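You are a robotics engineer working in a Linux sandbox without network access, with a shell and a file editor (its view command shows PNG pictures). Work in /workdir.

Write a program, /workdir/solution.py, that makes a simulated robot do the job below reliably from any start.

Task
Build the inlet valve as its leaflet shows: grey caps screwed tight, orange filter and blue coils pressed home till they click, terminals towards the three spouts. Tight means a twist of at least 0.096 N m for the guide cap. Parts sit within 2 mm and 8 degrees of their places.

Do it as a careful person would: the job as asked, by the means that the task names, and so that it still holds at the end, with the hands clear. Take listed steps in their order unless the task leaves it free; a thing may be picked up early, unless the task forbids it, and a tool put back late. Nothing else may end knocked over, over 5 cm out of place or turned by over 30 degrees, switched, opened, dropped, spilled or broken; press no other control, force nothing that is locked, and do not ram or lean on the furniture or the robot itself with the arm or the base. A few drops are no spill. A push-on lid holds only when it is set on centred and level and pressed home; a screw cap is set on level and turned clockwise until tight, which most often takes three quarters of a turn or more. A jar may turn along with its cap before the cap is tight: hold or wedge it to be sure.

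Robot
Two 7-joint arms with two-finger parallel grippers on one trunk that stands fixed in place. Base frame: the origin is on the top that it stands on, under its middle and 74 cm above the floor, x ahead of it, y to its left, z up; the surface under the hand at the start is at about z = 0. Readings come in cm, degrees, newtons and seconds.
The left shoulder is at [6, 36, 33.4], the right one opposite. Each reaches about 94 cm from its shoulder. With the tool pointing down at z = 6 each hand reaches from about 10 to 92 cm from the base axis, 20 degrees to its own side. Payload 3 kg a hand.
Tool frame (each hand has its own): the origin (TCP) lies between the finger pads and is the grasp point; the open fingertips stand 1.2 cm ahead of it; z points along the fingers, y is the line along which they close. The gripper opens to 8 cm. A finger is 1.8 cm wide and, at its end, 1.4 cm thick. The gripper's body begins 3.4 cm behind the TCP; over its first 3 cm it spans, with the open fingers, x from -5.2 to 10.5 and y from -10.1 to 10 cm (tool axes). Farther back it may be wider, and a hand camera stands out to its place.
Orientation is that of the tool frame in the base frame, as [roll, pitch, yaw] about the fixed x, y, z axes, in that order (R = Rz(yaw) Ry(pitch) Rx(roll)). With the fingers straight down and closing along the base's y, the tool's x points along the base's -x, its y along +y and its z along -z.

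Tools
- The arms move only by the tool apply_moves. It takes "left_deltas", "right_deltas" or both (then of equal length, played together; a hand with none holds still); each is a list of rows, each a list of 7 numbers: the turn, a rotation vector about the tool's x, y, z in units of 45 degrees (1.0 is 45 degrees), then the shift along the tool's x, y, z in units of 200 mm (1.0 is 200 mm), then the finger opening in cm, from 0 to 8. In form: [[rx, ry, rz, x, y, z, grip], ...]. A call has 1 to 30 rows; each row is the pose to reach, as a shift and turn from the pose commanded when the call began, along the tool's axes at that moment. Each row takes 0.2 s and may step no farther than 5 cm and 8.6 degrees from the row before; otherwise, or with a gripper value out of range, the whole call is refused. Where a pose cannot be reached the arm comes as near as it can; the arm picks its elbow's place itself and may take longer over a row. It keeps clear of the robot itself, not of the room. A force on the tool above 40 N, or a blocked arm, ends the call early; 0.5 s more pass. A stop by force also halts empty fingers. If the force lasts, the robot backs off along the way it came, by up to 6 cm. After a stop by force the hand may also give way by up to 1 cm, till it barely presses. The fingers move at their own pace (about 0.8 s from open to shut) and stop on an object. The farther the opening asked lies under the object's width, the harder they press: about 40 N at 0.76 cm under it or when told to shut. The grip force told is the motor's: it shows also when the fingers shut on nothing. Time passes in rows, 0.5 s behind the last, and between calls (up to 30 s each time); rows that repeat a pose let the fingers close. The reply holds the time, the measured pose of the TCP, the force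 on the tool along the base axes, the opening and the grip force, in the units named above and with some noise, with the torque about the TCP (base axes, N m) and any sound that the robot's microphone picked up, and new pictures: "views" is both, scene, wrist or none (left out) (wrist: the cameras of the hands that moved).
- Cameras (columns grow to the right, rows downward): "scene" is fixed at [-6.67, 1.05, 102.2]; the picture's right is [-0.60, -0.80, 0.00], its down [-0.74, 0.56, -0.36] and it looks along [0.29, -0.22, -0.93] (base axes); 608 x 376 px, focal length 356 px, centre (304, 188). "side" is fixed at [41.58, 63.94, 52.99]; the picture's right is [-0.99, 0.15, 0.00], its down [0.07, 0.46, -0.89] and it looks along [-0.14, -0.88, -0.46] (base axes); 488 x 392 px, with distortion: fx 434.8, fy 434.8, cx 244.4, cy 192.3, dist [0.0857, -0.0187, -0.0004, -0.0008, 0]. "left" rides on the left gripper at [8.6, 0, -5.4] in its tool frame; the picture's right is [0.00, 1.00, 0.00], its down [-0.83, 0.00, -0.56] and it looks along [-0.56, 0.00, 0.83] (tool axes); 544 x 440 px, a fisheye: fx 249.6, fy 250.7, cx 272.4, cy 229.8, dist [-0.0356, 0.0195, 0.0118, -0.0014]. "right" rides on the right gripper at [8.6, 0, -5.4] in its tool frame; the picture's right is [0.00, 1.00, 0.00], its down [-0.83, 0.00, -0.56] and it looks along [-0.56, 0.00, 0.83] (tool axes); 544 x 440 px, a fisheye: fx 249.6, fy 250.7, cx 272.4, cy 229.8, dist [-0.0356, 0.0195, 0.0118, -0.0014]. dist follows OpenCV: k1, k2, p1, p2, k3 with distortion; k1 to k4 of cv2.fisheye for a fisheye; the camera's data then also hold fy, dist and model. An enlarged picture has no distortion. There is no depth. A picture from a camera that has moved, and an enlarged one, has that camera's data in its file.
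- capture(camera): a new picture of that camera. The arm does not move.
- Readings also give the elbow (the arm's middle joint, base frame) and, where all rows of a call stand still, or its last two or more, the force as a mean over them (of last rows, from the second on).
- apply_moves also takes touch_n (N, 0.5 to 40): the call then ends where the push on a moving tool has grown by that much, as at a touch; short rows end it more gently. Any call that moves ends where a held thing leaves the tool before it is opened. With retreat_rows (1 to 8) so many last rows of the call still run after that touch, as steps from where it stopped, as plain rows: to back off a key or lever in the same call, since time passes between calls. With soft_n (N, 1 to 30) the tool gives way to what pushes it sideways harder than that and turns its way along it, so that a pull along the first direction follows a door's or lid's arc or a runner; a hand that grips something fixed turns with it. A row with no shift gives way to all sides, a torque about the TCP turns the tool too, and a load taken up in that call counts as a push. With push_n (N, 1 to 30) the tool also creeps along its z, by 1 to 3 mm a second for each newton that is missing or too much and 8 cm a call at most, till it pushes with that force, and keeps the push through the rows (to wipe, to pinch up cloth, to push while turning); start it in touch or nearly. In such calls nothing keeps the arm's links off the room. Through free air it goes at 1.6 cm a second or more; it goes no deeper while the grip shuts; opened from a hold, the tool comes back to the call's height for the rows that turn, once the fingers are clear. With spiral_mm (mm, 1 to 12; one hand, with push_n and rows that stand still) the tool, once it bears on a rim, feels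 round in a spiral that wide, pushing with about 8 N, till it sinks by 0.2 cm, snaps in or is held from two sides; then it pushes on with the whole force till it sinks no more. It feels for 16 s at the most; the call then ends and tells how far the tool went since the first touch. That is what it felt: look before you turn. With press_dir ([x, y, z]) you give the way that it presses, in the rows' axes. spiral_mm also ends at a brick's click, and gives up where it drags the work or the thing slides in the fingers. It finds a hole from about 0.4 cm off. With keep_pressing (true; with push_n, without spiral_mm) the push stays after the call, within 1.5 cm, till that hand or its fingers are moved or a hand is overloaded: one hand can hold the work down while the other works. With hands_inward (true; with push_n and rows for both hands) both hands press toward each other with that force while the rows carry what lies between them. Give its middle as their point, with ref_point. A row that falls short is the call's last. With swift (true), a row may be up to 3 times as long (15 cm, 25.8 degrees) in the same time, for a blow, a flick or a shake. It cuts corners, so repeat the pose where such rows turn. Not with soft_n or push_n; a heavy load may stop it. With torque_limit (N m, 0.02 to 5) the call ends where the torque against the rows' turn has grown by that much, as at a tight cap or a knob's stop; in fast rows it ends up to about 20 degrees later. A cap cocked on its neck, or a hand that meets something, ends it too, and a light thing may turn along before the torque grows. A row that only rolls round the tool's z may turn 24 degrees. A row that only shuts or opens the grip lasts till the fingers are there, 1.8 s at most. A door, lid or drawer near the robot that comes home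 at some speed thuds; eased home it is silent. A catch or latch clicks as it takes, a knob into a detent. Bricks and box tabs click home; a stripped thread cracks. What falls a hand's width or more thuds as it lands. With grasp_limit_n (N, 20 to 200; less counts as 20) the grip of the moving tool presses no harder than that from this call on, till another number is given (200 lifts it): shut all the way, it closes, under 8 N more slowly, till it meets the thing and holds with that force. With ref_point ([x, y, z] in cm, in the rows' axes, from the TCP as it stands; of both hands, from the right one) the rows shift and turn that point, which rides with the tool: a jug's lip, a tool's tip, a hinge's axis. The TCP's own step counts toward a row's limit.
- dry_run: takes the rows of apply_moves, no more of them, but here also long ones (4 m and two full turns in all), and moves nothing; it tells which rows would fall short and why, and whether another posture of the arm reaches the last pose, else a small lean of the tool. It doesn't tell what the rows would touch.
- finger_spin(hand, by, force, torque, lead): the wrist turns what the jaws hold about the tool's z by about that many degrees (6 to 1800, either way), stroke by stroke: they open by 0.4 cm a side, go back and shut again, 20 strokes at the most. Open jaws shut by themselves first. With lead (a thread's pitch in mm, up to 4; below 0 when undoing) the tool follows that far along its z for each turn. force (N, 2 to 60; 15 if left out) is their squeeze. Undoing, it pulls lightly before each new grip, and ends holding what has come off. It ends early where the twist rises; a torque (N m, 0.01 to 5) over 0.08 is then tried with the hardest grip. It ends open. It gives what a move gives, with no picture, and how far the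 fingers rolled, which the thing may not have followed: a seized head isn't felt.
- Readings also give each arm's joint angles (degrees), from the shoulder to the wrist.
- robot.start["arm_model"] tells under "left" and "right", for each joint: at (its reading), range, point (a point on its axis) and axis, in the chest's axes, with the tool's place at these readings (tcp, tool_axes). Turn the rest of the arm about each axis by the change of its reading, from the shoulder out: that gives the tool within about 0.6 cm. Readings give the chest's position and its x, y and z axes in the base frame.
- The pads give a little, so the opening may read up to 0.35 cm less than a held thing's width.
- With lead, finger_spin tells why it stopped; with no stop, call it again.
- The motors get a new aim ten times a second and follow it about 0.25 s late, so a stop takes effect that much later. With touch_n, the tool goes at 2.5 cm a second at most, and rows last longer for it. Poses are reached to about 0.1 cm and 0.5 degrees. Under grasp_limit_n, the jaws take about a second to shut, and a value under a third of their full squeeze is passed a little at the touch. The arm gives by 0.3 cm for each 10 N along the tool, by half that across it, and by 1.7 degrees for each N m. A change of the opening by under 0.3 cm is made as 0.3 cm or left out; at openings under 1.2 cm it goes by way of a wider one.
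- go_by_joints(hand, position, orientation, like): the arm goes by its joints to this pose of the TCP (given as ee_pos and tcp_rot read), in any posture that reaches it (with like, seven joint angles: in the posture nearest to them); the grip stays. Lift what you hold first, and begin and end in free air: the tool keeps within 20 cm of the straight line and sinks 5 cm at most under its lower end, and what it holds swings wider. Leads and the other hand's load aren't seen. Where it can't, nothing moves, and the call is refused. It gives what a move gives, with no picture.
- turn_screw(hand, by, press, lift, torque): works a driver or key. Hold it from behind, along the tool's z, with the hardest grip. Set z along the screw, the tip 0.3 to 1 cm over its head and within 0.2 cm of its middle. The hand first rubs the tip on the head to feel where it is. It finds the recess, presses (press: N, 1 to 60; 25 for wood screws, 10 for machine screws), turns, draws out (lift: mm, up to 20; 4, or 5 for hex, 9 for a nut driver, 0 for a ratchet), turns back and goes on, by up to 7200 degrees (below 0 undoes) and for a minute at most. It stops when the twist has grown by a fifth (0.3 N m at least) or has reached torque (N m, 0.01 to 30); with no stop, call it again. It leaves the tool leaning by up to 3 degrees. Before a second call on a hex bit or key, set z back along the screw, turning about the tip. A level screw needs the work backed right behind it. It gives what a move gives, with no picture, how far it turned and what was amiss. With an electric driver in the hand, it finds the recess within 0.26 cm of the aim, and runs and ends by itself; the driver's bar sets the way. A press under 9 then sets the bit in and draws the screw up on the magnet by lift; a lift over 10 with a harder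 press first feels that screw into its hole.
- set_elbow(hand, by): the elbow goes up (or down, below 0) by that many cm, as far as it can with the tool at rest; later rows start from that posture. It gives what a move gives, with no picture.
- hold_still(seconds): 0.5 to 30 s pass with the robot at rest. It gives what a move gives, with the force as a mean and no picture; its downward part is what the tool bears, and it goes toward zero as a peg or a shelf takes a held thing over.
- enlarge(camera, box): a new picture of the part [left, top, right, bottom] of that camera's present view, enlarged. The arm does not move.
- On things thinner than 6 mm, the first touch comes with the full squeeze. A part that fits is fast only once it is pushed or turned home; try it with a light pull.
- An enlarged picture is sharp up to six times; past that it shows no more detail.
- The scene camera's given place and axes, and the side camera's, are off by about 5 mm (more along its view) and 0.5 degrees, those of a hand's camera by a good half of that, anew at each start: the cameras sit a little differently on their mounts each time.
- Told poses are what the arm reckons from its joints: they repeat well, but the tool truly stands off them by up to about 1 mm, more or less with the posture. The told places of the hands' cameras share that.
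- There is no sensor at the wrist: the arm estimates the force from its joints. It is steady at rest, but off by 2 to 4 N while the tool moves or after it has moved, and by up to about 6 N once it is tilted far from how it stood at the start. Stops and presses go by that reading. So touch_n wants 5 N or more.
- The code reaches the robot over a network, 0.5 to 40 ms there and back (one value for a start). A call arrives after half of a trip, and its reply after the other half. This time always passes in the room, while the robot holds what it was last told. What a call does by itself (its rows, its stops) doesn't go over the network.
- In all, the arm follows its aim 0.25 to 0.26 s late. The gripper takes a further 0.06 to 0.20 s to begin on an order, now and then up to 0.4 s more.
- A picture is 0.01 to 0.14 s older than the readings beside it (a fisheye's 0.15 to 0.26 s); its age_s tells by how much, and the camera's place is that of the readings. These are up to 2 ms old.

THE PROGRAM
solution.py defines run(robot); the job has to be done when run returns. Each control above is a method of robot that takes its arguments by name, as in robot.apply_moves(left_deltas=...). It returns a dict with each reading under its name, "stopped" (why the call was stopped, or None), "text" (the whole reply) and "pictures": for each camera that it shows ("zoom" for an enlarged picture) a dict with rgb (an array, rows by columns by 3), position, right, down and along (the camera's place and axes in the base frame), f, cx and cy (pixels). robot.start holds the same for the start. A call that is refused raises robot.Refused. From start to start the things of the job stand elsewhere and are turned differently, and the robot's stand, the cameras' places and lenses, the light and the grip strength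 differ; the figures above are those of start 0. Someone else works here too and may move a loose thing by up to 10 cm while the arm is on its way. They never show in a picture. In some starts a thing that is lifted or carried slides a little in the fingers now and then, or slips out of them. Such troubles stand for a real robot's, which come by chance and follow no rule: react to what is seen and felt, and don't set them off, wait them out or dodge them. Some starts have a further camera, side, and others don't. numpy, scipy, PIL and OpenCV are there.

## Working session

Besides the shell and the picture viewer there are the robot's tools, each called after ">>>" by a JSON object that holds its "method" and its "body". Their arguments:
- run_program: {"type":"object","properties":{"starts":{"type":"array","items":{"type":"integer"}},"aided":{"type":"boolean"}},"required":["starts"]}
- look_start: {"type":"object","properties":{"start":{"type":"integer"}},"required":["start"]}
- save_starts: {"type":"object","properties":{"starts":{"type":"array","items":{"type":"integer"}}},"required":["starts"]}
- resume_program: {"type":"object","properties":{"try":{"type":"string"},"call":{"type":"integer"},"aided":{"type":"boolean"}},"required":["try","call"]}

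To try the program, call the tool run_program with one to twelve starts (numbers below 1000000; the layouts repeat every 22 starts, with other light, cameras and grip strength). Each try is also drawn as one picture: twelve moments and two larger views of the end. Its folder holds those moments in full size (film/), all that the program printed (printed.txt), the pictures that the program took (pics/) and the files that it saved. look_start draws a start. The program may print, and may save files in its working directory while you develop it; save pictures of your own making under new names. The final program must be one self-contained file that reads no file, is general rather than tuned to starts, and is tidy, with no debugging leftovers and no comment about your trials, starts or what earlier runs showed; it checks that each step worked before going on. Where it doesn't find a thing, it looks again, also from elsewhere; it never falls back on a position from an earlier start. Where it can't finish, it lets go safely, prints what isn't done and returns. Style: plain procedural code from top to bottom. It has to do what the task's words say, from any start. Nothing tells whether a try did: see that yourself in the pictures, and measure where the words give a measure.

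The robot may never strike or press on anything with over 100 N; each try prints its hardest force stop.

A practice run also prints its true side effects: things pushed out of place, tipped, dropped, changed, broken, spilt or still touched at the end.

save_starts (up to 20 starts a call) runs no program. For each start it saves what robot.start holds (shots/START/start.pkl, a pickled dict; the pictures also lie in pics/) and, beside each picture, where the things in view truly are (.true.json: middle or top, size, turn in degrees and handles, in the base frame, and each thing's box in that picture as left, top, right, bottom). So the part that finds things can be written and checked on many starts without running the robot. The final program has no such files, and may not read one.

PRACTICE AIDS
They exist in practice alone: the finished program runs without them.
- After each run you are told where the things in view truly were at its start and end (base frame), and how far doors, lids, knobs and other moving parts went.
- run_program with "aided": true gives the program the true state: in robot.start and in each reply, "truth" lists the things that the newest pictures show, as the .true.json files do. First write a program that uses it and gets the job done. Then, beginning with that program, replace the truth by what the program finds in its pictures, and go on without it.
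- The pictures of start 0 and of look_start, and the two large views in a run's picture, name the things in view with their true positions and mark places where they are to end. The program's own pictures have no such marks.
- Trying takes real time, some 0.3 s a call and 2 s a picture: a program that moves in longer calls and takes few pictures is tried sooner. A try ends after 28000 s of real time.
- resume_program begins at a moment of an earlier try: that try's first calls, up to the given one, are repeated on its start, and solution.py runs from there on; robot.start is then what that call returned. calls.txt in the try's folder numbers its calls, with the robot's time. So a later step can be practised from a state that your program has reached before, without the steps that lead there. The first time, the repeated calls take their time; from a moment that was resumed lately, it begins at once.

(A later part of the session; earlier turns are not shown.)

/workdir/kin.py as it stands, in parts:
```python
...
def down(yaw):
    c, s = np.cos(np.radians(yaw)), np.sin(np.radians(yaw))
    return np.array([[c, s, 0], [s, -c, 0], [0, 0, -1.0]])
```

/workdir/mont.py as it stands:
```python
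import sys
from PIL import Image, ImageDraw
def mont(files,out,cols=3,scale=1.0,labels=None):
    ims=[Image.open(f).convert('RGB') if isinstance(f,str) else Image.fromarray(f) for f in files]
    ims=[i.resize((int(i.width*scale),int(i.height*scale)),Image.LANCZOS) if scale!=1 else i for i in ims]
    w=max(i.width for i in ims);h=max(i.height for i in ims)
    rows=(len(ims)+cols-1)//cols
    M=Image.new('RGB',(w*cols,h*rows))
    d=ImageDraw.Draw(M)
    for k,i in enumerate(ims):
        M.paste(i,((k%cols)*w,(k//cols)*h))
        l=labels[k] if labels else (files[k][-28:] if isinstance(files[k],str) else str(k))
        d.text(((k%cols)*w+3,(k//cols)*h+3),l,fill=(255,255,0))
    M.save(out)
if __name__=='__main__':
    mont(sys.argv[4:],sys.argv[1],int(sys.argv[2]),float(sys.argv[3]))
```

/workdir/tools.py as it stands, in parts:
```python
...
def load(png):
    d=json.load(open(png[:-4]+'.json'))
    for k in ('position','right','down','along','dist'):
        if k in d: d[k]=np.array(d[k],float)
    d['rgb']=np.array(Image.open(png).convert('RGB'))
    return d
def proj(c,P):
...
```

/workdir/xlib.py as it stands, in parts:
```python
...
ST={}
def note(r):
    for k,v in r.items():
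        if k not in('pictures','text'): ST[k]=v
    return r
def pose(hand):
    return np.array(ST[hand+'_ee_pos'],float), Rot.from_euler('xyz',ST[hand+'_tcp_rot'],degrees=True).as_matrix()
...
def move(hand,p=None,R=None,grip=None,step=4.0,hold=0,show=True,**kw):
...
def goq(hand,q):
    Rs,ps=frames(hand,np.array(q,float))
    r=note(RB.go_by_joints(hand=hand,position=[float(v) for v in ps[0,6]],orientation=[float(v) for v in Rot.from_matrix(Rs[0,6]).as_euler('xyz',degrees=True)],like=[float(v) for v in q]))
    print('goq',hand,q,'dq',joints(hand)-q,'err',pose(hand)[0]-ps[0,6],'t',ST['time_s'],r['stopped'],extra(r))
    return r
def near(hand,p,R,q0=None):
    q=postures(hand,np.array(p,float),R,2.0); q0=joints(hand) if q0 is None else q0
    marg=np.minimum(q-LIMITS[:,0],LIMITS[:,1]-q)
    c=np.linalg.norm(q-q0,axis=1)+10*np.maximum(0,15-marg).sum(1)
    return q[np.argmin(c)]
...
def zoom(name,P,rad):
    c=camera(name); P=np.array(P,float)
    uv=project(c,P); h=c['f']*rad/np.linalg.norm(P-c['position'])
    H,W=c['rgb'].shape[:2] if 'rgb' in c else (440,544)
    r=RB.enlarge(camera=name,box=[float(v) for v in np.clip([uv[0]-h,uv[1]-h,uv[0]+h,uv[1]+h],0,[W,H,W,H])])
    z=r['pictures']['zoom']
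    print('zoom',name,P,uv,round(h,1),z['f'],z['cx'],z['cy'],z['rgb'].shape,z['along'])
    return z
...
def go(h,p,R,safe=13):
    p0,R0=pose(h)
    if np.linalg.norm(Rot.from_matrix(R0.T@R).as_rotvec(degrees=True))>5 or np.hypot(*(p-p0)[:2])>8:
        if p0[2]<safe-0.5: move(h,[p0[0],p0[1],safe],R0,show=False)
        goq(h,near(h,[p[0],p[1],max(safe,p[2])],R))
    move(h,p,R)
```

View /workdir/v/b.png

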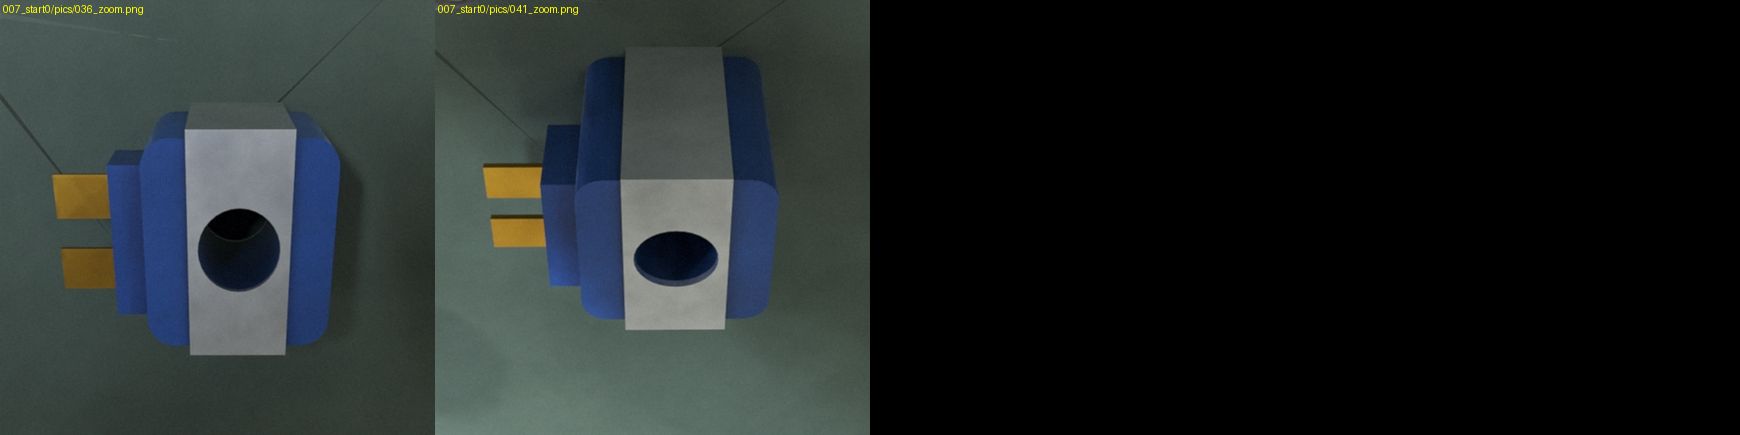

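```bash
cd /workdir; cat > meas.py <<'E'
from tools import *
from scipy.spatial.transform import Rotation as Rot
from scipy.optimize import least_squares
from scipy.ndimage import map_coordinates, gaussian_filter
np.set_printoptions(precision=3,suppress=True,linewidth=170)
def fixcam(c,h):
    A=np.stack([c['right'],c['down'],c['along']],1)
    B=A@Rot.from_rotvec(h[3:6]*np.pi/180).as_matrix()
    d=dict(c); d['position']=c['position']+A@h[:3]; d['right'],d['down'],d['along']=B.T
    return d
def circle(c,r,a0=0,a1=360,n=60):
    a=np.radians(np.linspace(a0,a1,n,endpoint=False))
    P=np.array(c)+r*np.c_[np.cos(a),np.sin(a),0*a]; T=np.c_[-np.sin(a),np.cos(a),0*a]
    return P,T
def facing(cam,c):
    d=cam['position']-c; return np.degrees(np.arctan2(d[1],d[0]))
def line(a,b,n=20):
    a,b=np.array(a,float),np.array(b,float)
    return a+(b-a)*np.linspace(.1,.9,n)[:,None],np.tile((b-a)/np.linalg.norm(b-a),(n,1))
def sil(cam,c,r,z0,z1,n=15):
    d=cam['position']-c; a=np.arctan2(d[1],d[0]); b=np.arccos(r/np.hypot(d[0],d[1]))
    out=[]
    for s in (1,-1):
        p=np.array([c[0]+r*np.cos(a+s*b),c[1]+r*np.sin(a+s*b),0])
        out.append(line(p+[0,0,z0],p+[0,0,z1],n))
    return out
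def match(c,P,T,w):
    uv=proj(c,P); t=proj(c,P+1e-3*T)-uv; t/=np.linalg.norm(t,axis=1)[:,None]; n=np.c_[t[:,1],-t[:,0]]
    if 'g' not in c: c['g']=gaussian_filter(np.sqrt(c['rgb'].astype(float)+5)*16,(1,1,0))
    s=np.arange(-w,w+.01,.5)
    v=0
    for k in (-2,0,2):
        q=uv[:,None]+s[None,:,None]*n[:,None]+k*t[:,None]
        v=v+np.stack([map_coordinates(c['g'][...,i],[q[...,1],q[...,0]],order=1,mode='nearest') for i in range(3)],-1)/3
    g=np.linalg.norm(np.gradient(v,axis=1)*2,axis=-1)
    i=np.clip(g.argmax(1),1,len(s)-2); k=np.arange(len(i))
    a,b,d=g[k,i-1],g[k,i],g[k,i+1]
    o=s[i]+.5*np.clip(.5*(a-d)/(a-2*b+d-1e-9),-1,1)
    H,W=c['rgb'].shape[:2]
    ok=(b>2.5)&(b>=a)&(b>=d)&(uv>3).all(1)&(uv[:,0]<W-3)&(uv[:,1]<H-3)
    return uv+o[:,None]*n,n,ok
def fit(cams,model,x0,free,ws=(12,8,5,3,3),prior=None):
    names=list(x0); x=dict(x0)
    def build(x):
        h=np.array([x.get(k,0) for k in ('hx','hy','hz','rx','ry','rz')])
        out=[]
        for i,c in enumerate(cams):
            d=fixcam(c,h); d['cx']=d['cx']+x.get('dc',0); d['cy']=d['cy']+x.get('dc',0)
            E=model(x,d,i); out.append((d,np.vstack([e[0] for e in E]),np.vstack([e[1] for e in E])))
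        return out
    for c in cams: c['g']=gaussian_filter(np.sqrt(c['rgb'].astype(float)+5)*16,(1,1,0))
    for w in ws:
        M=[match(d,P,T,w) for d,P,T in build(x)]
        def res(v):
            y=dict(x); y.update(zip(free,v))
            r=[(((proj(d,P)-q)*n).sum(1))[ok] for (d,P,T),(q,n,ok) in zip(build(y),M)]
            return np.concatenate(r+[[ (y[k]-x0[k])/s for k,s in (prior or {}).items()]])
        s=least_squares(res,[x[k] for k in free],loss='cauchy',f_scale=max(.5,w/5),x_scale='jac',max_nfev=15)
        x.update(zip(free,s.x))
    print('med',np.median(np.abs(s.fun)).round(2),len(s.fun),{k:round(float(x[k]),3) for k in free})
    ims=[]
    for d,P,T in build(x):
        im=d['rgb'].copy()
        for u,v in proj(d,P): cv2.circle(im,(int(round(u*16)),int(round(v*16))),14,(255,0,0),-1,cv2.LINE_AA,4)
        ims.append(im)
    return x,ims
E
cat > m1.py <<'E'
from meas import *
F=sorted(glob.glob('runs/007_start0/pics/*zoom.png'))[:15]+['runs/005_start0/pics/%03d_zoom.png'%k for k in (15,22,23,25,26,27)]
cams=[load(f) for f in F]
def dots(x,c,i):
    return [circle([x['x'],x['y']+k*x['s'],x['zd']],x['rd'],n=30) for k in (-1,0,1)]
x0=dict(x=25.5,y=-19,s=5.4,zd=3,rd=.35,hx=0,hy=0,hz=0,rx=0,ry=0,rz=0,dc=0)
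# coarse: dark blobs
obs=[]
for i,c in enumerate(cams):
    g=c['rgb'].astype(float).mean(2)
    for k in (-1,0,1):
        uv=proj(c,[25.5,-19+k*5.4,3])
        if (uv<30).any() or (uv>514).any(): continue
        sc=c['f']/np.linalg.norm(c['position']-[25.5,-19+k*5.4,3])
        b=gaussian_filter(g,sc*.2)-gaussian_filter(g,sc*.45)
        Y,X=np.mgrid[:544,:544]; b[np.hypot(X-uv[0],Y-uv[1])>sc*.9]=99
        v,u=np.unravel_index(b.argmin(),b.shape); obs.append((i,k,u,v))
def res(v):
    return np.concatenate([proj(fixcam(cams[i],v[4:]),[v[0],v[1]+k*v[2],v[3]])-[u,w] for i,k,u,w in obs]+[v[4:7]*2,v[7:]])
s=least_squares(res,[25.5,-19,5.4,3,0,0,0,0,0,0],loss='cauchy');print(s.x,np.median(np.abs(s.fun)))
x0.update(zip(['x','y','s','zd','hx','hy','hz','rx','ry','rz'],s.x))
x,ims=fit(cams,dots,x0,['x','y','s','zd','rd','hx','hy','hz','rx','ry','rz'],prior=dict(hx=.1,hy=.1,hz=.1))
pickle.dump(x,open('v/x.pk','wb'))
for i in range(len(cams)):
    if i in (4,9,14,17,19): continue
    print(i,end=' ');fit(cams[i:i+1],dots,x,['x','y'],ws=(8,4))
mont(ims[:15],'v/a.png',5,.7)
E
python3 m1.py
```

```text
[ 25.622 -18.942   5.303   3.125  -0.115  -0.108  -0.095   0.108   0.167   0.643] 1.007964856012208
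med 0.68 378 {'x': 25.693, 'y': -18.932, 's': 5.292, 'zd': 3.251, 'rd': 0.399, 'hx': -0.213, 'hy': -0.051, 'hz': -0.074, 'rx': -0.061, 'ry': 0.464, 'rz': 0.645}
0 med 0.65 90 {'x': 25.595, 'y': -18.989}
1 med 0.15 30 {'x': 25.695, 'y': -18.888}
2 med 0.44 30 {'x': 25.777, 'y': -18.943}
3 med 0.12 30 {'x': 25.694, 'y': -18.932}
5 med 1.62 48 {'x': 25.719, 'y': -18.916}
6 med 1.51 2 {'x': 25.802, 'y': -18.903}
7 med 1.12 8 {'x': 25.719, 'y': -18.919}
8 med 1.16 4 {'x': 25.711, 'y': -18.865}
10 med 0.87 48 {'x': 25.502, 'y': -18.953}
11 med 1.22 8 {'x': 25.677, 'y': -18.883}
12 med 1.09 8 {'x': 25.736, 'y': -18.907}
13 med 1.43 9 {'x': 25.698, 'y': -19.01}
15 med 0.09 30 {'x': 25.695, 'y': -18.931}
16 med 0.06 30 {'x': 25.713, 'y': -19.007}
18 med 0.25 30 {'x': 25.693, 'y': -18.93}
20 med 0.79 90 {'x': 25.656, 'y': -19.0}
```

View /workdir/v/a.png

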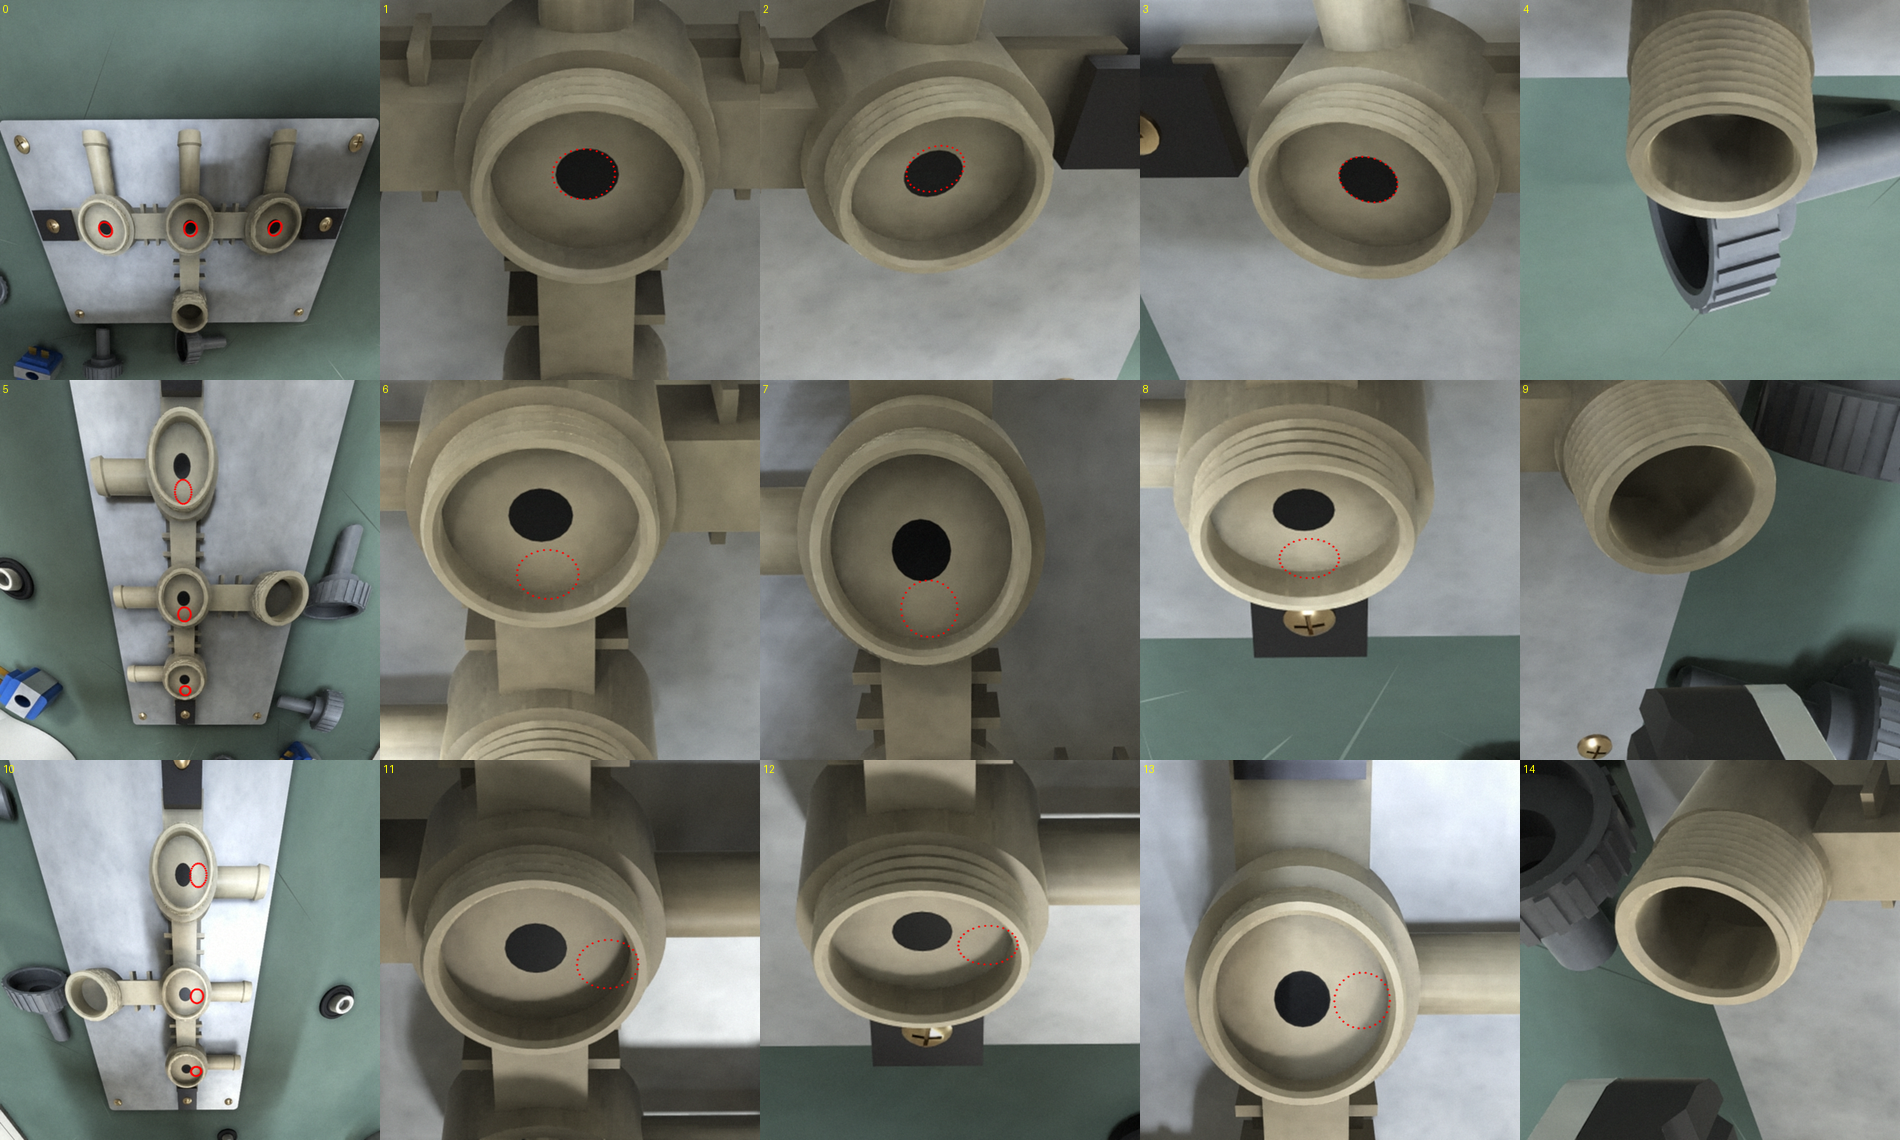

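```bash
cd /workdir; sed -i "s/,loss='cauchy');print(s.x,np.median(np.abs(s.fun)))/,loss='soft_l1',f_scale=5);print(s.x,np.median(np.abs(s.fun)));print(s.fun[:-6].round(0))/" m1.py; python3 m1.py
```

```text
[ 25.984 -18.549   5.313   3.343   0.153   0.436   0.01    0.482   0.466   0.76 ] 1.9575533932550258
[  1.   3.   1.   2.   3.  -0.  -3.  -4.   8. -12.  -0.  -1.  -1.   3.   0.  -0.  -2. -11.  -0.  18.   1.   3.   0.  23. -31.  23.  -2.   4.   1.   6. -81. -28. -75.
 -32.   4.  10.   0.  -0.   8.  -5.   3.   2.  -1.   2.   2.   2.   4.   0.]
med 0.58 466 {'x': 26.079, 'y': -18.555, 's': 5.211, 'zd': 3.568, 'rd': 0.394, 'hx': 0.479, 'hy': 0.546, 'hz': 0.014, 'rx': 0.113, 'ry': -0.597, 'rz': 0.372}
0 med 0.48 90 {'x': 26.086, 'y': -18.579}
1 med 0.31 30 {'x': 26.143, 'y': -18.453}
2 med 0.18 30 {'x': 26.19, 'y': -18.508}
3 med 0.64 30 {'x': 26.177, 'y': -18.581}
5 med 0.43 90 {'x': 26.105, 'y': -18.557}
6 med 0.14 30 {'x': 26.063, 'y': -18.462}
7 med 0.2 30 {'x': 26.078, 'y': -18.555}
8 med 0.13 30 {'x': 26.043, 'y': -18.463}
10 med 0.65 90 {'x': 25.993, 'y': -18.535}
11 med 1.07 6 {'x': 26.146, 'y': -18.713}
12 med 0.59 8 {'x': 26.15, 'y': -18.73}
13 med 0.29 30 {'x': 26.081, 'y': -18.554}
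15 med 0.14 30 {'x': 26.164, 'y': -18.648}
16 med 0.31 30 {'x': 26.192, 'y': -18.564}
18 med 0.19 30 {'x': 26.082, 'y': -18.551}
20 med 0.6 90 {'x': 26.035, 'y': -18.624}
```

```bash
cd /workdir; cat > e.py <<'E'
def raw(h,d,w=(0,0,0),n=1,hold=0,**kw):
    rows=[[*[float(v)*min(k,n)/n/45 for v in w],*[float(v)*min(k,n)/n/20 for v in d],8.0] for k in range(1,n+1+hold)]
    r=note(RB.apply_moves(**{h+'_deltas':rows},**kw))
    print('raw',d,w,n,hold,ST[h+'_ee_pos'],ST[h+'_tcp_rot'],ST[h+'_force'],ST['time_s'])
def main(robot):
    h='left'
    goq(h,near(h,[32,-10,20],down(180)))
    move(h,[26,-18.5,9])
    for k in range(4):
        z=zoom(h,[26,-18.5,3.3],2.4); print(z['position'],z['age_s'])
        time.sleep(0.2)
    note(robot.hold_still(seconds=0.5)); print(pose(h)[0])
    raw(h,[0,0,0]);raw(h,[0,0,0])
    for k in range(4): raw(h,[0.02,0,0])
    for k in range(4): raw(h,[0,0.05,0])
    for k in range(3): raw(h,[0,0,0.1])
    for k in range(3): raw(h,[0,0,0],(0.2,0,0))
    raw(h,[0,0,0],(-0.6,0,0))
    for k in range(2):
        raw(h,[0,0,-3],n=3);raw(h,[0,0,3],n=3)
    for k in range(2):
        raw(h,[0,0,-3],n=3,hold=3);raw(h,[0,0,3],n=3,hold=3)
    for k in range(2):
        raw(h,[3,0,0],n=3,hold=3);raw(h,[-3,0,0],n=3,hold=3)
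    print('VIEWS')
    for yaw in (180,135,90,45,225,270):
        for off,z in ((-7,12),(0,9)):
            R=down(yaw); p=np.array([26,-18.5,z])+off*R[:,0]
            go(h,p,R); time.sleep(0.6)
            for k in (-1,0,1): zoom(h,[26,-18.5+5.3*k,3.3],2.4)
            zoom(h,[31.5,-18.5,4.8],2.4)
E
cat kin.py xlib.py e.py > solution.py
```

```text
(no output)
```

>>> {"method": "run_program", "body": {"starts": [0], "aided": true}}

```text
start 0: the program crashed; ended at 66 s after 96 calls; force stops 0; side effects: none; picture: runs/008_start0/film.png
truly, at the start (base frame, cm): valve diaphragm middle [20.8, 10.5, 0.7], turned 129.0 degrees; valve plunger middle [20.3, 4.0, 1.9], turned 90.0 degrees; valve diaphragm middle [14.2, -17.5, 0.7], turned -150.0 degrees; valve plunger middle [24.5, 4.0, 1.9], turned 90.0 degrees; valve diaphragm middle [21.3, -3.0, 0.7], turned -49.0 degrees; valve plunger middle [28.7, 4.0, 1.9], turned 90.0 degrees; guide cap middle [36.0, -17.1, 1.3], turned 77.0 degrees; valve coil middle [38.2, -33.8, 1.4], turned -114.0 degrees; guide cap middle [29.8, -36.8, 1.3], turned -108.0 degrees; valve coil middle [12.3, -25.2, 1.4], turned -136.0 degrees; guide cap middle [36.9, -27.1, 1.3], turned 175.0 degrees; valve coil middle [27.6, -47.3, 1.4], turned -175.0 degrees; inlet filter middle [31.6, 13.0, 1.4], turned -97.0 degrees; valve leaflet middle [56.2, -19.1, 13.3], turned -85.0 degrees; blue plug middle [27.4, 16.8, 3.1], turned 90.0 degrees; brown plug middle [23.6, 16.8, 3.1], turned 90.0 degrees
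truly, at the end (base frame, cm): valve diaphragm middle [20.8, 10.5, 0.7], turned 129.0 degrees; valve plunger middle [20.3, 4.0, 1.9], turned 90.0 degrees; valve diaphragm middle [14.2, -17.5, 0.7], turned -150.0 degrees; valve plunger middle [24.5, 4.0, 1.9], turned 90.0 degrees; valve diaphragm middle [21.3, -3.0, 0.7], turned -49.0 degrees; valve plunger middle [28.7, 4.0, 1.9], turned 90.0 degrees; guide cap middle [36.0, -17.1, 1.3], turned 77.0 degrees; valve coil middle [38.2, -33.8, 1.4], turned -114.0 degrees; guide cap middle [29.8, -36.8, 1.3], turned -108.0 degrees; valve coil middle [12.3, -25.2, 1.4], turned -136.0 degrees; guide cap middle [36.9, -27.1, 1.3], turned 175.0 degrees; valve coil middle [27.6, -47.3, 1.4], turned -175.0 degrees; inlet filter middle [31.6, 13.0, 1.4], turned -97.0 degrees; valve leaflet middle [56.2, -19.1, 13.3], turned -85.0 degrees; blue plug middle [27.4, 16.8, 3.1], turned 90.0 degrees; brown plug middle [23.6, 16.8, 3.1], turned 90.0 degrees
 err [ 0.06  0.01 -0.07] [ 0.  -0.1  0.1] q [ 75.2  20.7 -11.7 126.3   7.3  33.5 103.1] F [2.1, -0.1, 0.1] T [0.03, 0.16, 0.22] op 7.99 0.0 t 63.0 None ["left joints allow a turn about the tool's z of: [350.0, -40.0]"]
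zoom left [ 26.  -23.8   3.3] [202.65  47.4 ] 40.8 725.3 571.6 1011.2 (544, 544, 3) [ 0.4   0.4  -0.83]
zoom left [ 26.  -18.5   3.3] [272.82 108.05] 42.5 1178.2 269.7 930.8 (544, 544, 3) [ 0.4   0.4  -0.83]
zoom left [ 26.  -13.2   3.3] [334.37 171.48] 38.8 1499.4 -140.7 659.4 (544, 544, 3) [ 0.4   0.4  -0.83]
zoom left [ 31.5 -18.5   4.8] [203.49 183.81] 42.2 1364.4 690.1 554.9 (544, 544, 3) [ 0.4   0.4  -0.83]
move left [ 26.  -18.5   9. ] err [-0.01  0.01  0.07] [-0.2  0.2 -0.1] q [ 79.1  27.4  -9.  120.4   8.2  32.7 109.3] F [2.5, 0.5, 1.2] T [-0.12, 0.23, 0.37] op 7.99 0.1 t 64.7 None ["left joints allow a turn about the tool's z of: [360.0, -30.0]"]
zoom left [ 26.  -23.8   3.3] [197.28 184.43] 47.0 1195.8 679.5 523.6 (544, 544, 3) [ 0.39  0.4  -0.83]
zoom left [ 26.  -18.5   3.3] [271.79 244.59] 42.5 1550.7 275.9 176.6 (544, 544, 3) [ 0.39  0.4  -0.83]
zoom left [ 26.  -13.2   3.3] [327.34 288.36] 35.1 1696.6 -136.2 -160.0 (544, 544, 3) [ 0.39  0.4  -0.83]
zoom left [ 31.5 -18.5   4.8] [210.88 306.87] 36.8 1499.4 688.2 -243.6 (544, 544, 3) [ 0.39  0.4  -0.83]
Traceback (most recent call last):
  File "solution.py", line 143, in run
    main(robot)
    ~~~~^^^^^^^
  File "solution.py", line 184, in main
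    go(h,p,R); time.sleep(0.6)
    ~~^^^^^^^
  File "solution.py", line 154, in go
    goq(h,near(h,[p[0],p[1],max(safe,p[2])],R))
    ~~~^^^^^^^^^^^^^^^^^^^^^^^^^^^^^^^^^^^^^^^^
  File "solution.py", line 102, in goq
    r=note(RB.go_by_joints(hand=hand,position=[float(v) for v in ps[0,6]],orientation=[float(v) for v in Rot.from_matrix(Rs[0,6]).as_euler('xyz',degrees=True)],like=[float(v) for v in q]))
           ~~~~~~~~~~~~~~~^^^^^^^^^^^^^^^^^^^^^^^^^^^^^^^^^^^^^^^^^^^^^^^^^^^^^^^^^^^^^^^^^^^^^^^^^^^^^^^^^^^^^^^^^^^^^^^^^^^^^^^^^^^^^^^^^^^^^^^^^^^^^^^^^^^^^^^^^^^^^^^^^^^^^^^^^^^^^^^^^
Refused: it found no way there; nothing moved
```

```bash
cd /workdir; R=$(ls -d runs/* | tail -1); grep -v zoom $R/printed.txt | cut -c1-130 | head -44
```

```text
goq left [ 42.81   7.67  17.76 130.64  -3.48  42.1   63.  ] dq [-1.11  0.03  1.04  0.16 -0.22 -0.2   0.  ] err [ 0.07  0.05 -0.05]
move left [ 26.  -18.5   9. ] err [-0.03 -0.04  0.05] [-0.1 -0.   0. ] q [ 52.6  28.4  16.8 120.2 -14.5  33.3  79.7] F [1.0, 2.6, 
[ 17.42 -18.5   14.59] 0.212
[ 17.44 -18.47  14.59] 0.185
[ 17.45 -18.46  14.59] 0.193
[ 17.45 -18.46  14.59] 0.19
[ 26.   -18.5    9.05]
raw [0, 0, 0] (0, 0, 0) 1 0 [25.94, -18.58, 9.04] [-179.9, 0.0, 180.0] [1.0, 0.2, 0.8] 7.3
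raw [0, 0, 0] (0, 0, 0) 1 0 [25.94, -18.58, 9.04] [-179.9, 0.0, 180.0] [1.0, 0.2, 0.8] 8.0
raw [0.02, 0, 0] (0, 0, 0) 1 0 [25.94, -18.58, 9.04] [-179.9, 0.0, 180.0] [1.0, 0.2, 0.8] 8.7
raw [0.02, 0, 0] (0, 0, 0) 1 0 [25.94, -18.58, 9.04] [-179.9, 0.0, 180.0] [1.0, 0.2, 0.8] 9.4
raw [0.02, 0, 0] (0, 0, 0) 1 0 [25.87, -18.49, 9.04] [-179.9, 0.0, 180.0] [1.4, -1.3, 2.1] 10.2
raw [0.02, 0, 0] (0, 0, 0) 1 0 [25.87, -18.49, 9.04] [-179.9, 0.0, 180.0] [1.4, -1.3, 2.1] 10.9
raw [0, 0.05, 0] (0, 0, 0) 1 0 [25.87, -18.49, 9.03] [-179.9, 0.0, 180.0] [1.4, -1.4, 2.1] 11.6
raw [0, 0.05, 0] (0, 0, 0) 1 0 [25.88, -18.49, 9.04] [-179.9, 0.0, 180.0] [1.4, -1.3, 2.1] 12.3
raw [0, 0.05, 0] (0, 0, 0) 1 0 [25.85, -18.36, 9.04] [-179.9, 0.0, 180.0] [0.1, -0.8, 0.4] 13.0
raw [0, 0.05, 0] (0, 0, 0) 1 0 [25.84, -18.36, 9.02] [-179.9, 0.0, 180.0] [0.1, -0.8, 0.4] 13.8
raw [0, 0, 0.1] (0, 0, 0) 1 0 [25.85, -18.35, 8.92] [-179.9, 0.0, 180.0] [2.2, 0.3, 0.6] 14.5
raw [0, 0, 0.1] (0, 0, 0) 1 0 [25.83, -18.37, 8.82] [-179.9, 0.0, 180.0] [3.3, -0.5, -0.2] 15.2
raw [0, 0, 0.1] (0, 0, 0) 1 0 [25.83, -18.35, 8.7] [-179.9, 0.0, 180.0] [2.3, 0.0, 0.6] 15.9
raw [0, 0, 0] (0.2, 0, 0) 1 0 [25.84, -18.35, 8.72] [-179.9, 0.0, 180.0] [2.4, 0.0, 0.6] 16.6
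raw [0, 0, 0] (0.2, 0, 0) 1 0 [25.84, -18.35, 8.71] [-179.9, 0.0, 180.0] [2.4, 0.0, 0.6] 17.3
raw [0, 0, 0] (0.2, 0, 0) 1 0 [25.85, -18.37, 8.74] [-179.4, 0.1, -180.0] [2.3, -0.4, 2.0] 18.1
raw [0, 0, 0] (-0.6, 0, 0) 1 0 [25.82, -18.34, 8.69] [179.8, 0.0, 180.0] [-1.8, 0.3, 0.1] 18.8
raw [0, 0, -3] (0, 0, 0) 3 0 [25.83, -18.38, 11.72] [179.9, 0.0, 180.0] [-0.2, 0.0, -1.9] 19.9
raw [0, 0, 3] (0, 0, 0) 3 0 [25.82, -18.37, 8.72] [179.9, 0.0, 180.0] [0.3, 0.3, 2.2] 21.0
raw [0, 0, -3] (0, 0, 0) 3 0 [25.89, -18.32, 11.75] [179.9, 0.0, 180.0] [1.9, 1.3, 0.1] 22.1
raw [0, 0, 3] (0, 0, 0) 3 0 [25.83, -18.33, 8.77] [179.9, 0.0, 180.0] [-0.7, -1.3, -1.0] 23.2
raw [0, 0, -3] (0, 0, 0) 3 3 [25.84, -18.3, 11.72] [179.9, 0.0, 180.0] [0.2, 0.0, -2.5] 25.0
raw [0, 0, 3] (0, 0, 0) 3 3 [25.88, -18.3, 8.72] [179.9, 0.0, 180.0] [2.9, 0.0, -0.5] 26.7
raw [0, 0, -3] (0, 0, 0) 3 3 [25.88, -18.38, 11.74] [179.9, 0.0, 180.0] [0.5, 0.5, -2.1] 28.4
raw [0, 0, 3] (0, 0, 0) 3 3 [25.87, -18.36, 8.77] [179.9, 0.0, 180.0] [2.7, 1.1, -1.2] 30.1
raw [3, 0, 0] (0, 0, 0) 3 3 [22.89, -18.33, 8.71] [179.9, 0.0, 180.0] [0.9, -0.2, 0.9] 31.8
raw [-3, 0, 0] (0, 0, 0) 3 3 [25.83, -18.3, 8.74] [179.9, 0.0, 180.0] [-0.8, -1.3, -0.5] 33.5
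raw [3, 0, 0] (0, 0, 0) 3 3 [22.85, -18.31, 8.73] [179.9, 0.0, 180.0] [2.2, -1.9, -1.9] 35.3
raw [-3, 0, 0] (0, 0, 0) 3 3 [25.84, -18.31, 8.74] [179.9, 0.0, 180.0] [-1.5, -3.6, 0.4] 37.0
VIEWS
move left [ 33.  -18.5  12. ] err [0.04 0.01 0.08] [-0.1  0.2  0.1] q [ 47.9  28.3  16.1 114.2 -11.8  39.3  71.3] F [0.8, -1.2, -0
move left [ 26.  -18.5   9. ] err [-0.02 -0.08 -0.12] [ 0.2 -0.4  0. ] q [ 53.8  28.4  15.7 120.3 -14.3  32.6  79.8] F [1.6, 0.2, 
goq left [ 46.99  33.45  22.   105.28 -17.12  44.52  33.  ] dq [ 0.01  0.05  0.   -0.28  0.02  0.48  0.1 ] err [ 0.05 -0.    0.01]
move left [ 30.95 -23.45  12.  ] err [-0.03 -0.01 -0.06] [ 0.3 -0.2  0.2] q [ 47.1  34.4  21.8 105.5 -17.7  43.   33.1] F [2.5, 1.
move left [ 26.  -18.5   9. ] err [-0.01  0.02  0.08] [-0.2 -0.3  0.1] q [ 47.9  29.1  21.5 120.2 -19.3  33.7  38. ] F [2.2, 0.1, 
goq left [ 44.44  35.92  30.29 104.35 -24.18  46.26  -3.  ] dq [ 0.06  0.18  0.01 -0.25  0.08  0.34  0.  ] err [-0.02 -0.05  0.  ]
move left [ 26.  -25.5  12. ] err [0.05 0.   0.04] [ 0.   0.1 -0.2] q [ 44.9  36.9  29.7 104.2 -24.7  45.6  -2.6] F [0.2, 0.4, 1.7
```

```bash
cd /workdir; cat > m1.py <<'E'
from meas import *
F=sorted(glob.glob('runs/008_start0/pics/*zoom.png'))[4:]
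cams=[load(f) for f in F]
obs=[]
for i,c in enumerate(cams):
    if i%4==3: continue
    k=i%4-1
    g=c['rgb'].astype(float).mean(2)
    P=np.array([26,-18.5+k*5.3,3.3])
    uv=proj(c,P)
    sc=c['f']/((P-c['position'])@c['along'])
    b=gaussian_filter(g,sc*.15)/gaussian_filter(g,sc*.5)
    Y,X=np.mgrid[:544,:544]; b[np.hypot(X-uv[0],Y-uv[1])>sc*1.0]=99
    v,u=np.unravel_index(b.argmin(),b.shape)
    gs=gaussian_filter(g,1)
    m=(gs<(gs[v,u]+np.median(gs[np.abs(np.hypot(X-u,Y-v)-sc*.7)<3]))/2).astype(np.uint8)
    n,lab=cv2.connectedComponents(m); m=lab==lab[v,u]
    obs.append((i,k,X[m].mean(),Y[m].mean(),sc))
def res(v):
    return np.concatenate([(proj(fixcam(cams[i],v[5:]),[v[0]-k*v[2]*v[4],v[1]+k*v[2],v[3]])-[u,w])/sc*100 for i,k,u,w,sc in obs]+[v[5:8]*2,v[8:]])
s=least_squares(res,[26,-18.5,5.4,3,0,0,0,0,0,0,0],loss='soft_l1',f_scale=3);print(s.x);print(s.fun[:-6].reshape(-1,6).round(1))
E
python3 m1.py
```

```text
[ 26.093 -18.528   5.198   2.694   0.001   0.335  -0.026   0.741  -0.203   0.112   0.41 ]
[[ 1.5 -0.9  1.  -0.6  1.3 -0.6]
 [ 0.7 -0.2  0.6  0.   0.5  0.1]
 [ 1.8  1.2  1.5  2.   1.3  2.8]
 [-0.6  0.7 -0.5  0.8 -0.5  1.4]
 [-1.1  0.6 -1.4  0.7 -1.5  0.7]
 [ 0.1  0.2 -0.4  0.3 -0.7  0.8]
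 [-0.5 -1.5 -0.7 -1.5 -0.7 -1.6]
 [ 0.7 -0.1  0.   0.4 -1.5 -0.2]
 [-0.7 -0.2 -0.7 -0.4 -0.6 -0.1]
 [ 0.7 -2.1  0.3 -1.7  0.5 -0.9]]
```

```bash
cd /workdir
cat > e.py <<'E'
def main(robot):
    h='left'
    goq(h,near(h,[32,0,20],down(180)))
    for g in (8,4,1.5):
        move(h,grip=g,hold=5); time.sleep(0.6)
        p,R=pose(h)
        for s in (-1,1): zoom(h,p+R@[0.5,s*(g/2+1.2),-1],2.6)
    move(h,grip=8,hold=5)
    for name,P,rad,yaws in (('cap',[36,-17.1,1.5],3.3,(167,120,210)),('cap',[36.9,-27.1,1.5],3.3,(90,130,180)),('coil',[38.2,-33.8,1.4],3.2,(66,110,150)),('dia',[21.3,-3,.7],1.8,(180,130)),('pl',[24.5,4,2.3],2.0,(180,130)),('fi',[31.6,13,1.4],2.2,(180,130))):
        for yaw in yaws:
          for off,z in ((-5,9),(1.5,7)):
            try:
                if off<0 and name=='coil' and yaw>100: continue
                R=down(yaw); p=np.array([P[0],P[1],z])+off*R[:,0]
                go(h,p,R); time.sleep(0.6); zoom(h,P,rad)
            except (robot.Refused,ValueError) as e: print(e)
E
cat kin.py xlib.py e.py > solution.py
```

```text
(no output)
```

>>> {"method": "run_program", "body": {"starts": [0], "aided": true}}

```text
start 0: the program ran to its end; ended at 99 s after 96 calls; force stops 0; side effects: none; picture: runs/009_start0/film.png
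truly, at the start (base frame, cm): valve diaphragm middle [20.8, 10.5, 0.7], turned 129.0 degrees; valve plunger middle [20.3, 4.0, 1.9], turned 90.0 degrees; valve diaphragm middle [14.2, -17.5, 0.7], turned -150.0 degrees; valve plunger middle [24.5, 4.0, 1.9], turned 90.0 degrees; valve diaphragm middle [21.3, -3.0, 0.7], turned -49.0 degrees; valve plunger middle [28.7, 4.0, 1.9], turned 90.0 degrees; guide cap middle [36.0, -17.1, 1.3], turned 77.0 degrees; valve coil middle [38.2, -33.8, 1.4], turned -114.0 degrees; guide cap middle [29.8, -36.8, 1.3], turned -108.0 degrees; valve coil middle [12.3, -25.2, 1.4], turned -136.0 degrees; guide cap middle [36.9, -27.1, 1.3], turned 175.0 degrees; valve coil middle [27.6, -47.3, 1.4], turned -175.0 degrees; inlet filter middle [31.6, 13.0, 1.4], turned -97.0 degrees; valve leaflet middle [56.2, -19.1, 13.3], turned -85.0 degrees; blue plug middle [27.4, 16.8, 3.1], turned 90.0 degrees; brown plug middle [23.6, 16.8, 3.1], turned 90.0 degrees
truly, at the end (base frame, cm): valve diaphragm middle [20.8, 10.5, 0.7], turned 129.0 degrees; valve plunger middle [20.3, 4.0, 1.9], turned 90.0 degrees; valve diaphragm middle [14.2, -17.5, 0.7], turned -150.0 degrees; valve plunger middle [24.5, 4.0, 1.9], turned 90.0 degrees; valve diaphragm middle [21.3, -3.0, 0.7], turned -49.0 degrees; valve plunger middle [28.7, 4.0, 1.9], turned 90.0 degrees; guide cap middle [36.0, -17.1, 1.3], turned 77.0 degrees; valve coil middle [38.2, -33.8, 1.4], turned -114.0 degrees; guide cap middle [29.8, -36.8, 1.3], turned -108.0 degrees; valve coil middle [12.3, -25.2, 1.4], turned -136.0 degrees; guide cap middle [36.9, -27.1, 1.3], turned 175.0 degrees; valve coil middle [27.6, -47.3, 1.4], turned -175.0 degrees; inlet filter middle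 [31.6, 13.0, 1.4], turned -97.0 degrees; blue plug middle [27.4, 16.8, 3.1], turned 90.0 degrees; brown plug middle [23.6, 16.8, 3.1], turned 90.0 degrees; green plug middle [19.8, 16.8, 3.1], turned 90.0 degrees
.99 152.92  -0.3   25.58   9.  ] dq [-3.14  0.09  3.11 -0.02 -0.1   0.02  0.1 ] err [-0.04  0.   -0.03] t 85.3 None []
move left [27.71  0.17  9.  ] err [ 0.08 -0.02  0.  ] [ 0.   0.1 -0.1] q [ 50.5   8.9   7.5 152.3  -3.5  19.   11.3] F [1.3, 0.4, 1.0] T [-0.06, 0.13, 0.14] op 7.99 0.0 t 86.0 None ["left joints allow a turn about the tool's z of: [260.0, -150.0]"]
zoom left [24.5  4.   2.3] [271.66 151.52] 39.6 1503.8 276.9 777.9 (544, 544, 3) [ 0.36 -0.43 -0.83]
move left [23.54  5.15  7.  ] err [-0.01  0.05  0.  ] [-0.  -0.2 -0.1] q [ 51.4   6.1   7.7 163.5  -4.8  10.3  13.9] F [2.8, -2.8, -0.3] T [0.3, 0.18, 0.28] op 7.99 0.0 t 87.6 None ["left joints allow a turn about the tool's z of: [270.0, -160.0]"]
zoom left [24.5  4.   2.3] [271.86 276.92] 34.9 1849.8 275.7 -90.7 (544, 544, 3) [ 0.36 -0.43 -0.83]
goq left [ 37.58  -3.43  -0.67 159.47  -0.1   23.97  37.  ] dq [-3.18  0.13  3.17 -0.27  0.8   0.33 -0.7 ] err [ 0.05  0.05 -0.06] t 90.5 None []
move left [36.6 13.   9. ] err [ 0.   -0.04  0.06] [ 0.2 -0.1  0. ] q [ 34.1   4.5   2.7 159.2  -0.5  16.1  37.2] F [0.2, 1.1, 2.5] T [-0.27, -0.11, 0.24] op 7.99 0.0 t 91.2 None ["left joints allow a turn about the tool's z of: [250.0, -80.0]"]
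zoom left [31.6 13.   1.4] [273.65 147.35] 40.6 1445.6 263.9 787.6 (544, 544, 3) [ 0.57 -0.   -0.82]
move left [30.1 13.   7. ] err [-0.04  0.03  0.02] [-0.2 -0.5 -0. ] q [ 38.7   3.9   3.9 167.3  -5.2   8.6  47.8] F [2.4, 1.5, 0.3] T [-0.2, 0.23, 0.07] op 7.99 0.1 t 92.8 None ["left joints allow a turn about the tool's z of: [300.0, -80.0]"]
zoom left [31.6 13.   1.4] [271.57 265.51] 36.7 1777.4 278.3 8.6 (544, 544, 3) [ 0.57  0.   -0.82]
goq left [ 43.67  -1.92  -0.73 157.5   -0.06  24.41  -7.  ] dq [-1.37 -0.08  1.33  0.1   0.46 -0.11 -0.6 ] err [-0.    0.06  0.01] t 96.2 None []
move left [34.81  9.17  9.  ] err [ 0.03 -0.03  0.02] [-0.3  0.2  0. ] q [ 42.3   5.9   0.6 156.9  -1.4  17.3  -5.9] F [1.4, 1.1, -1.3] T [-0.09, 0.02, 0.13] op 7.99 0.0 t 97.2 None ["left joints allow a turn about the tool's z of: [210.0, -130.0]"]
zoom left [31.6 13.   1.4] [271.64 147.43] 40.6 1445.6 277.1 787.6 (544, 544, 3) [ 0.36 -0.43 -0.83]
move left [30.64 14.15  7.  ] err [-0.04  0.03  0.01] [ 0.2 -0.1  0. ] q [ 40.6   3.5   1.1 167.9   0.7   8.5  -9.1] F [2.3, -1.5, 0.7] T [0.22, 0.12, 0.12] op 7.99 0.2 t 98.7 None ["left joints allow a turn about the tool's z of: [210.0, -180.0]"]
zoom left [31.6 13.   1.4] [272.85 266.31] 36.7 1780.5 268.6 2.1 (544, 544, 3) [ 0.36 -0.43 -0.83]
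```

```bash
cd /workdir; R=$(ls -d runs/* | tail -1); ls $R/pics/*zoom.png | wc -l;  python3 mont.py v/a.png 3 1 $(ls $R/pics/*zoom.png | head -6);python3 mont.py v/b.png 6 0.6 $(ls $R/pics/*zoom.png | tail -n +7)
```

```text
34
```

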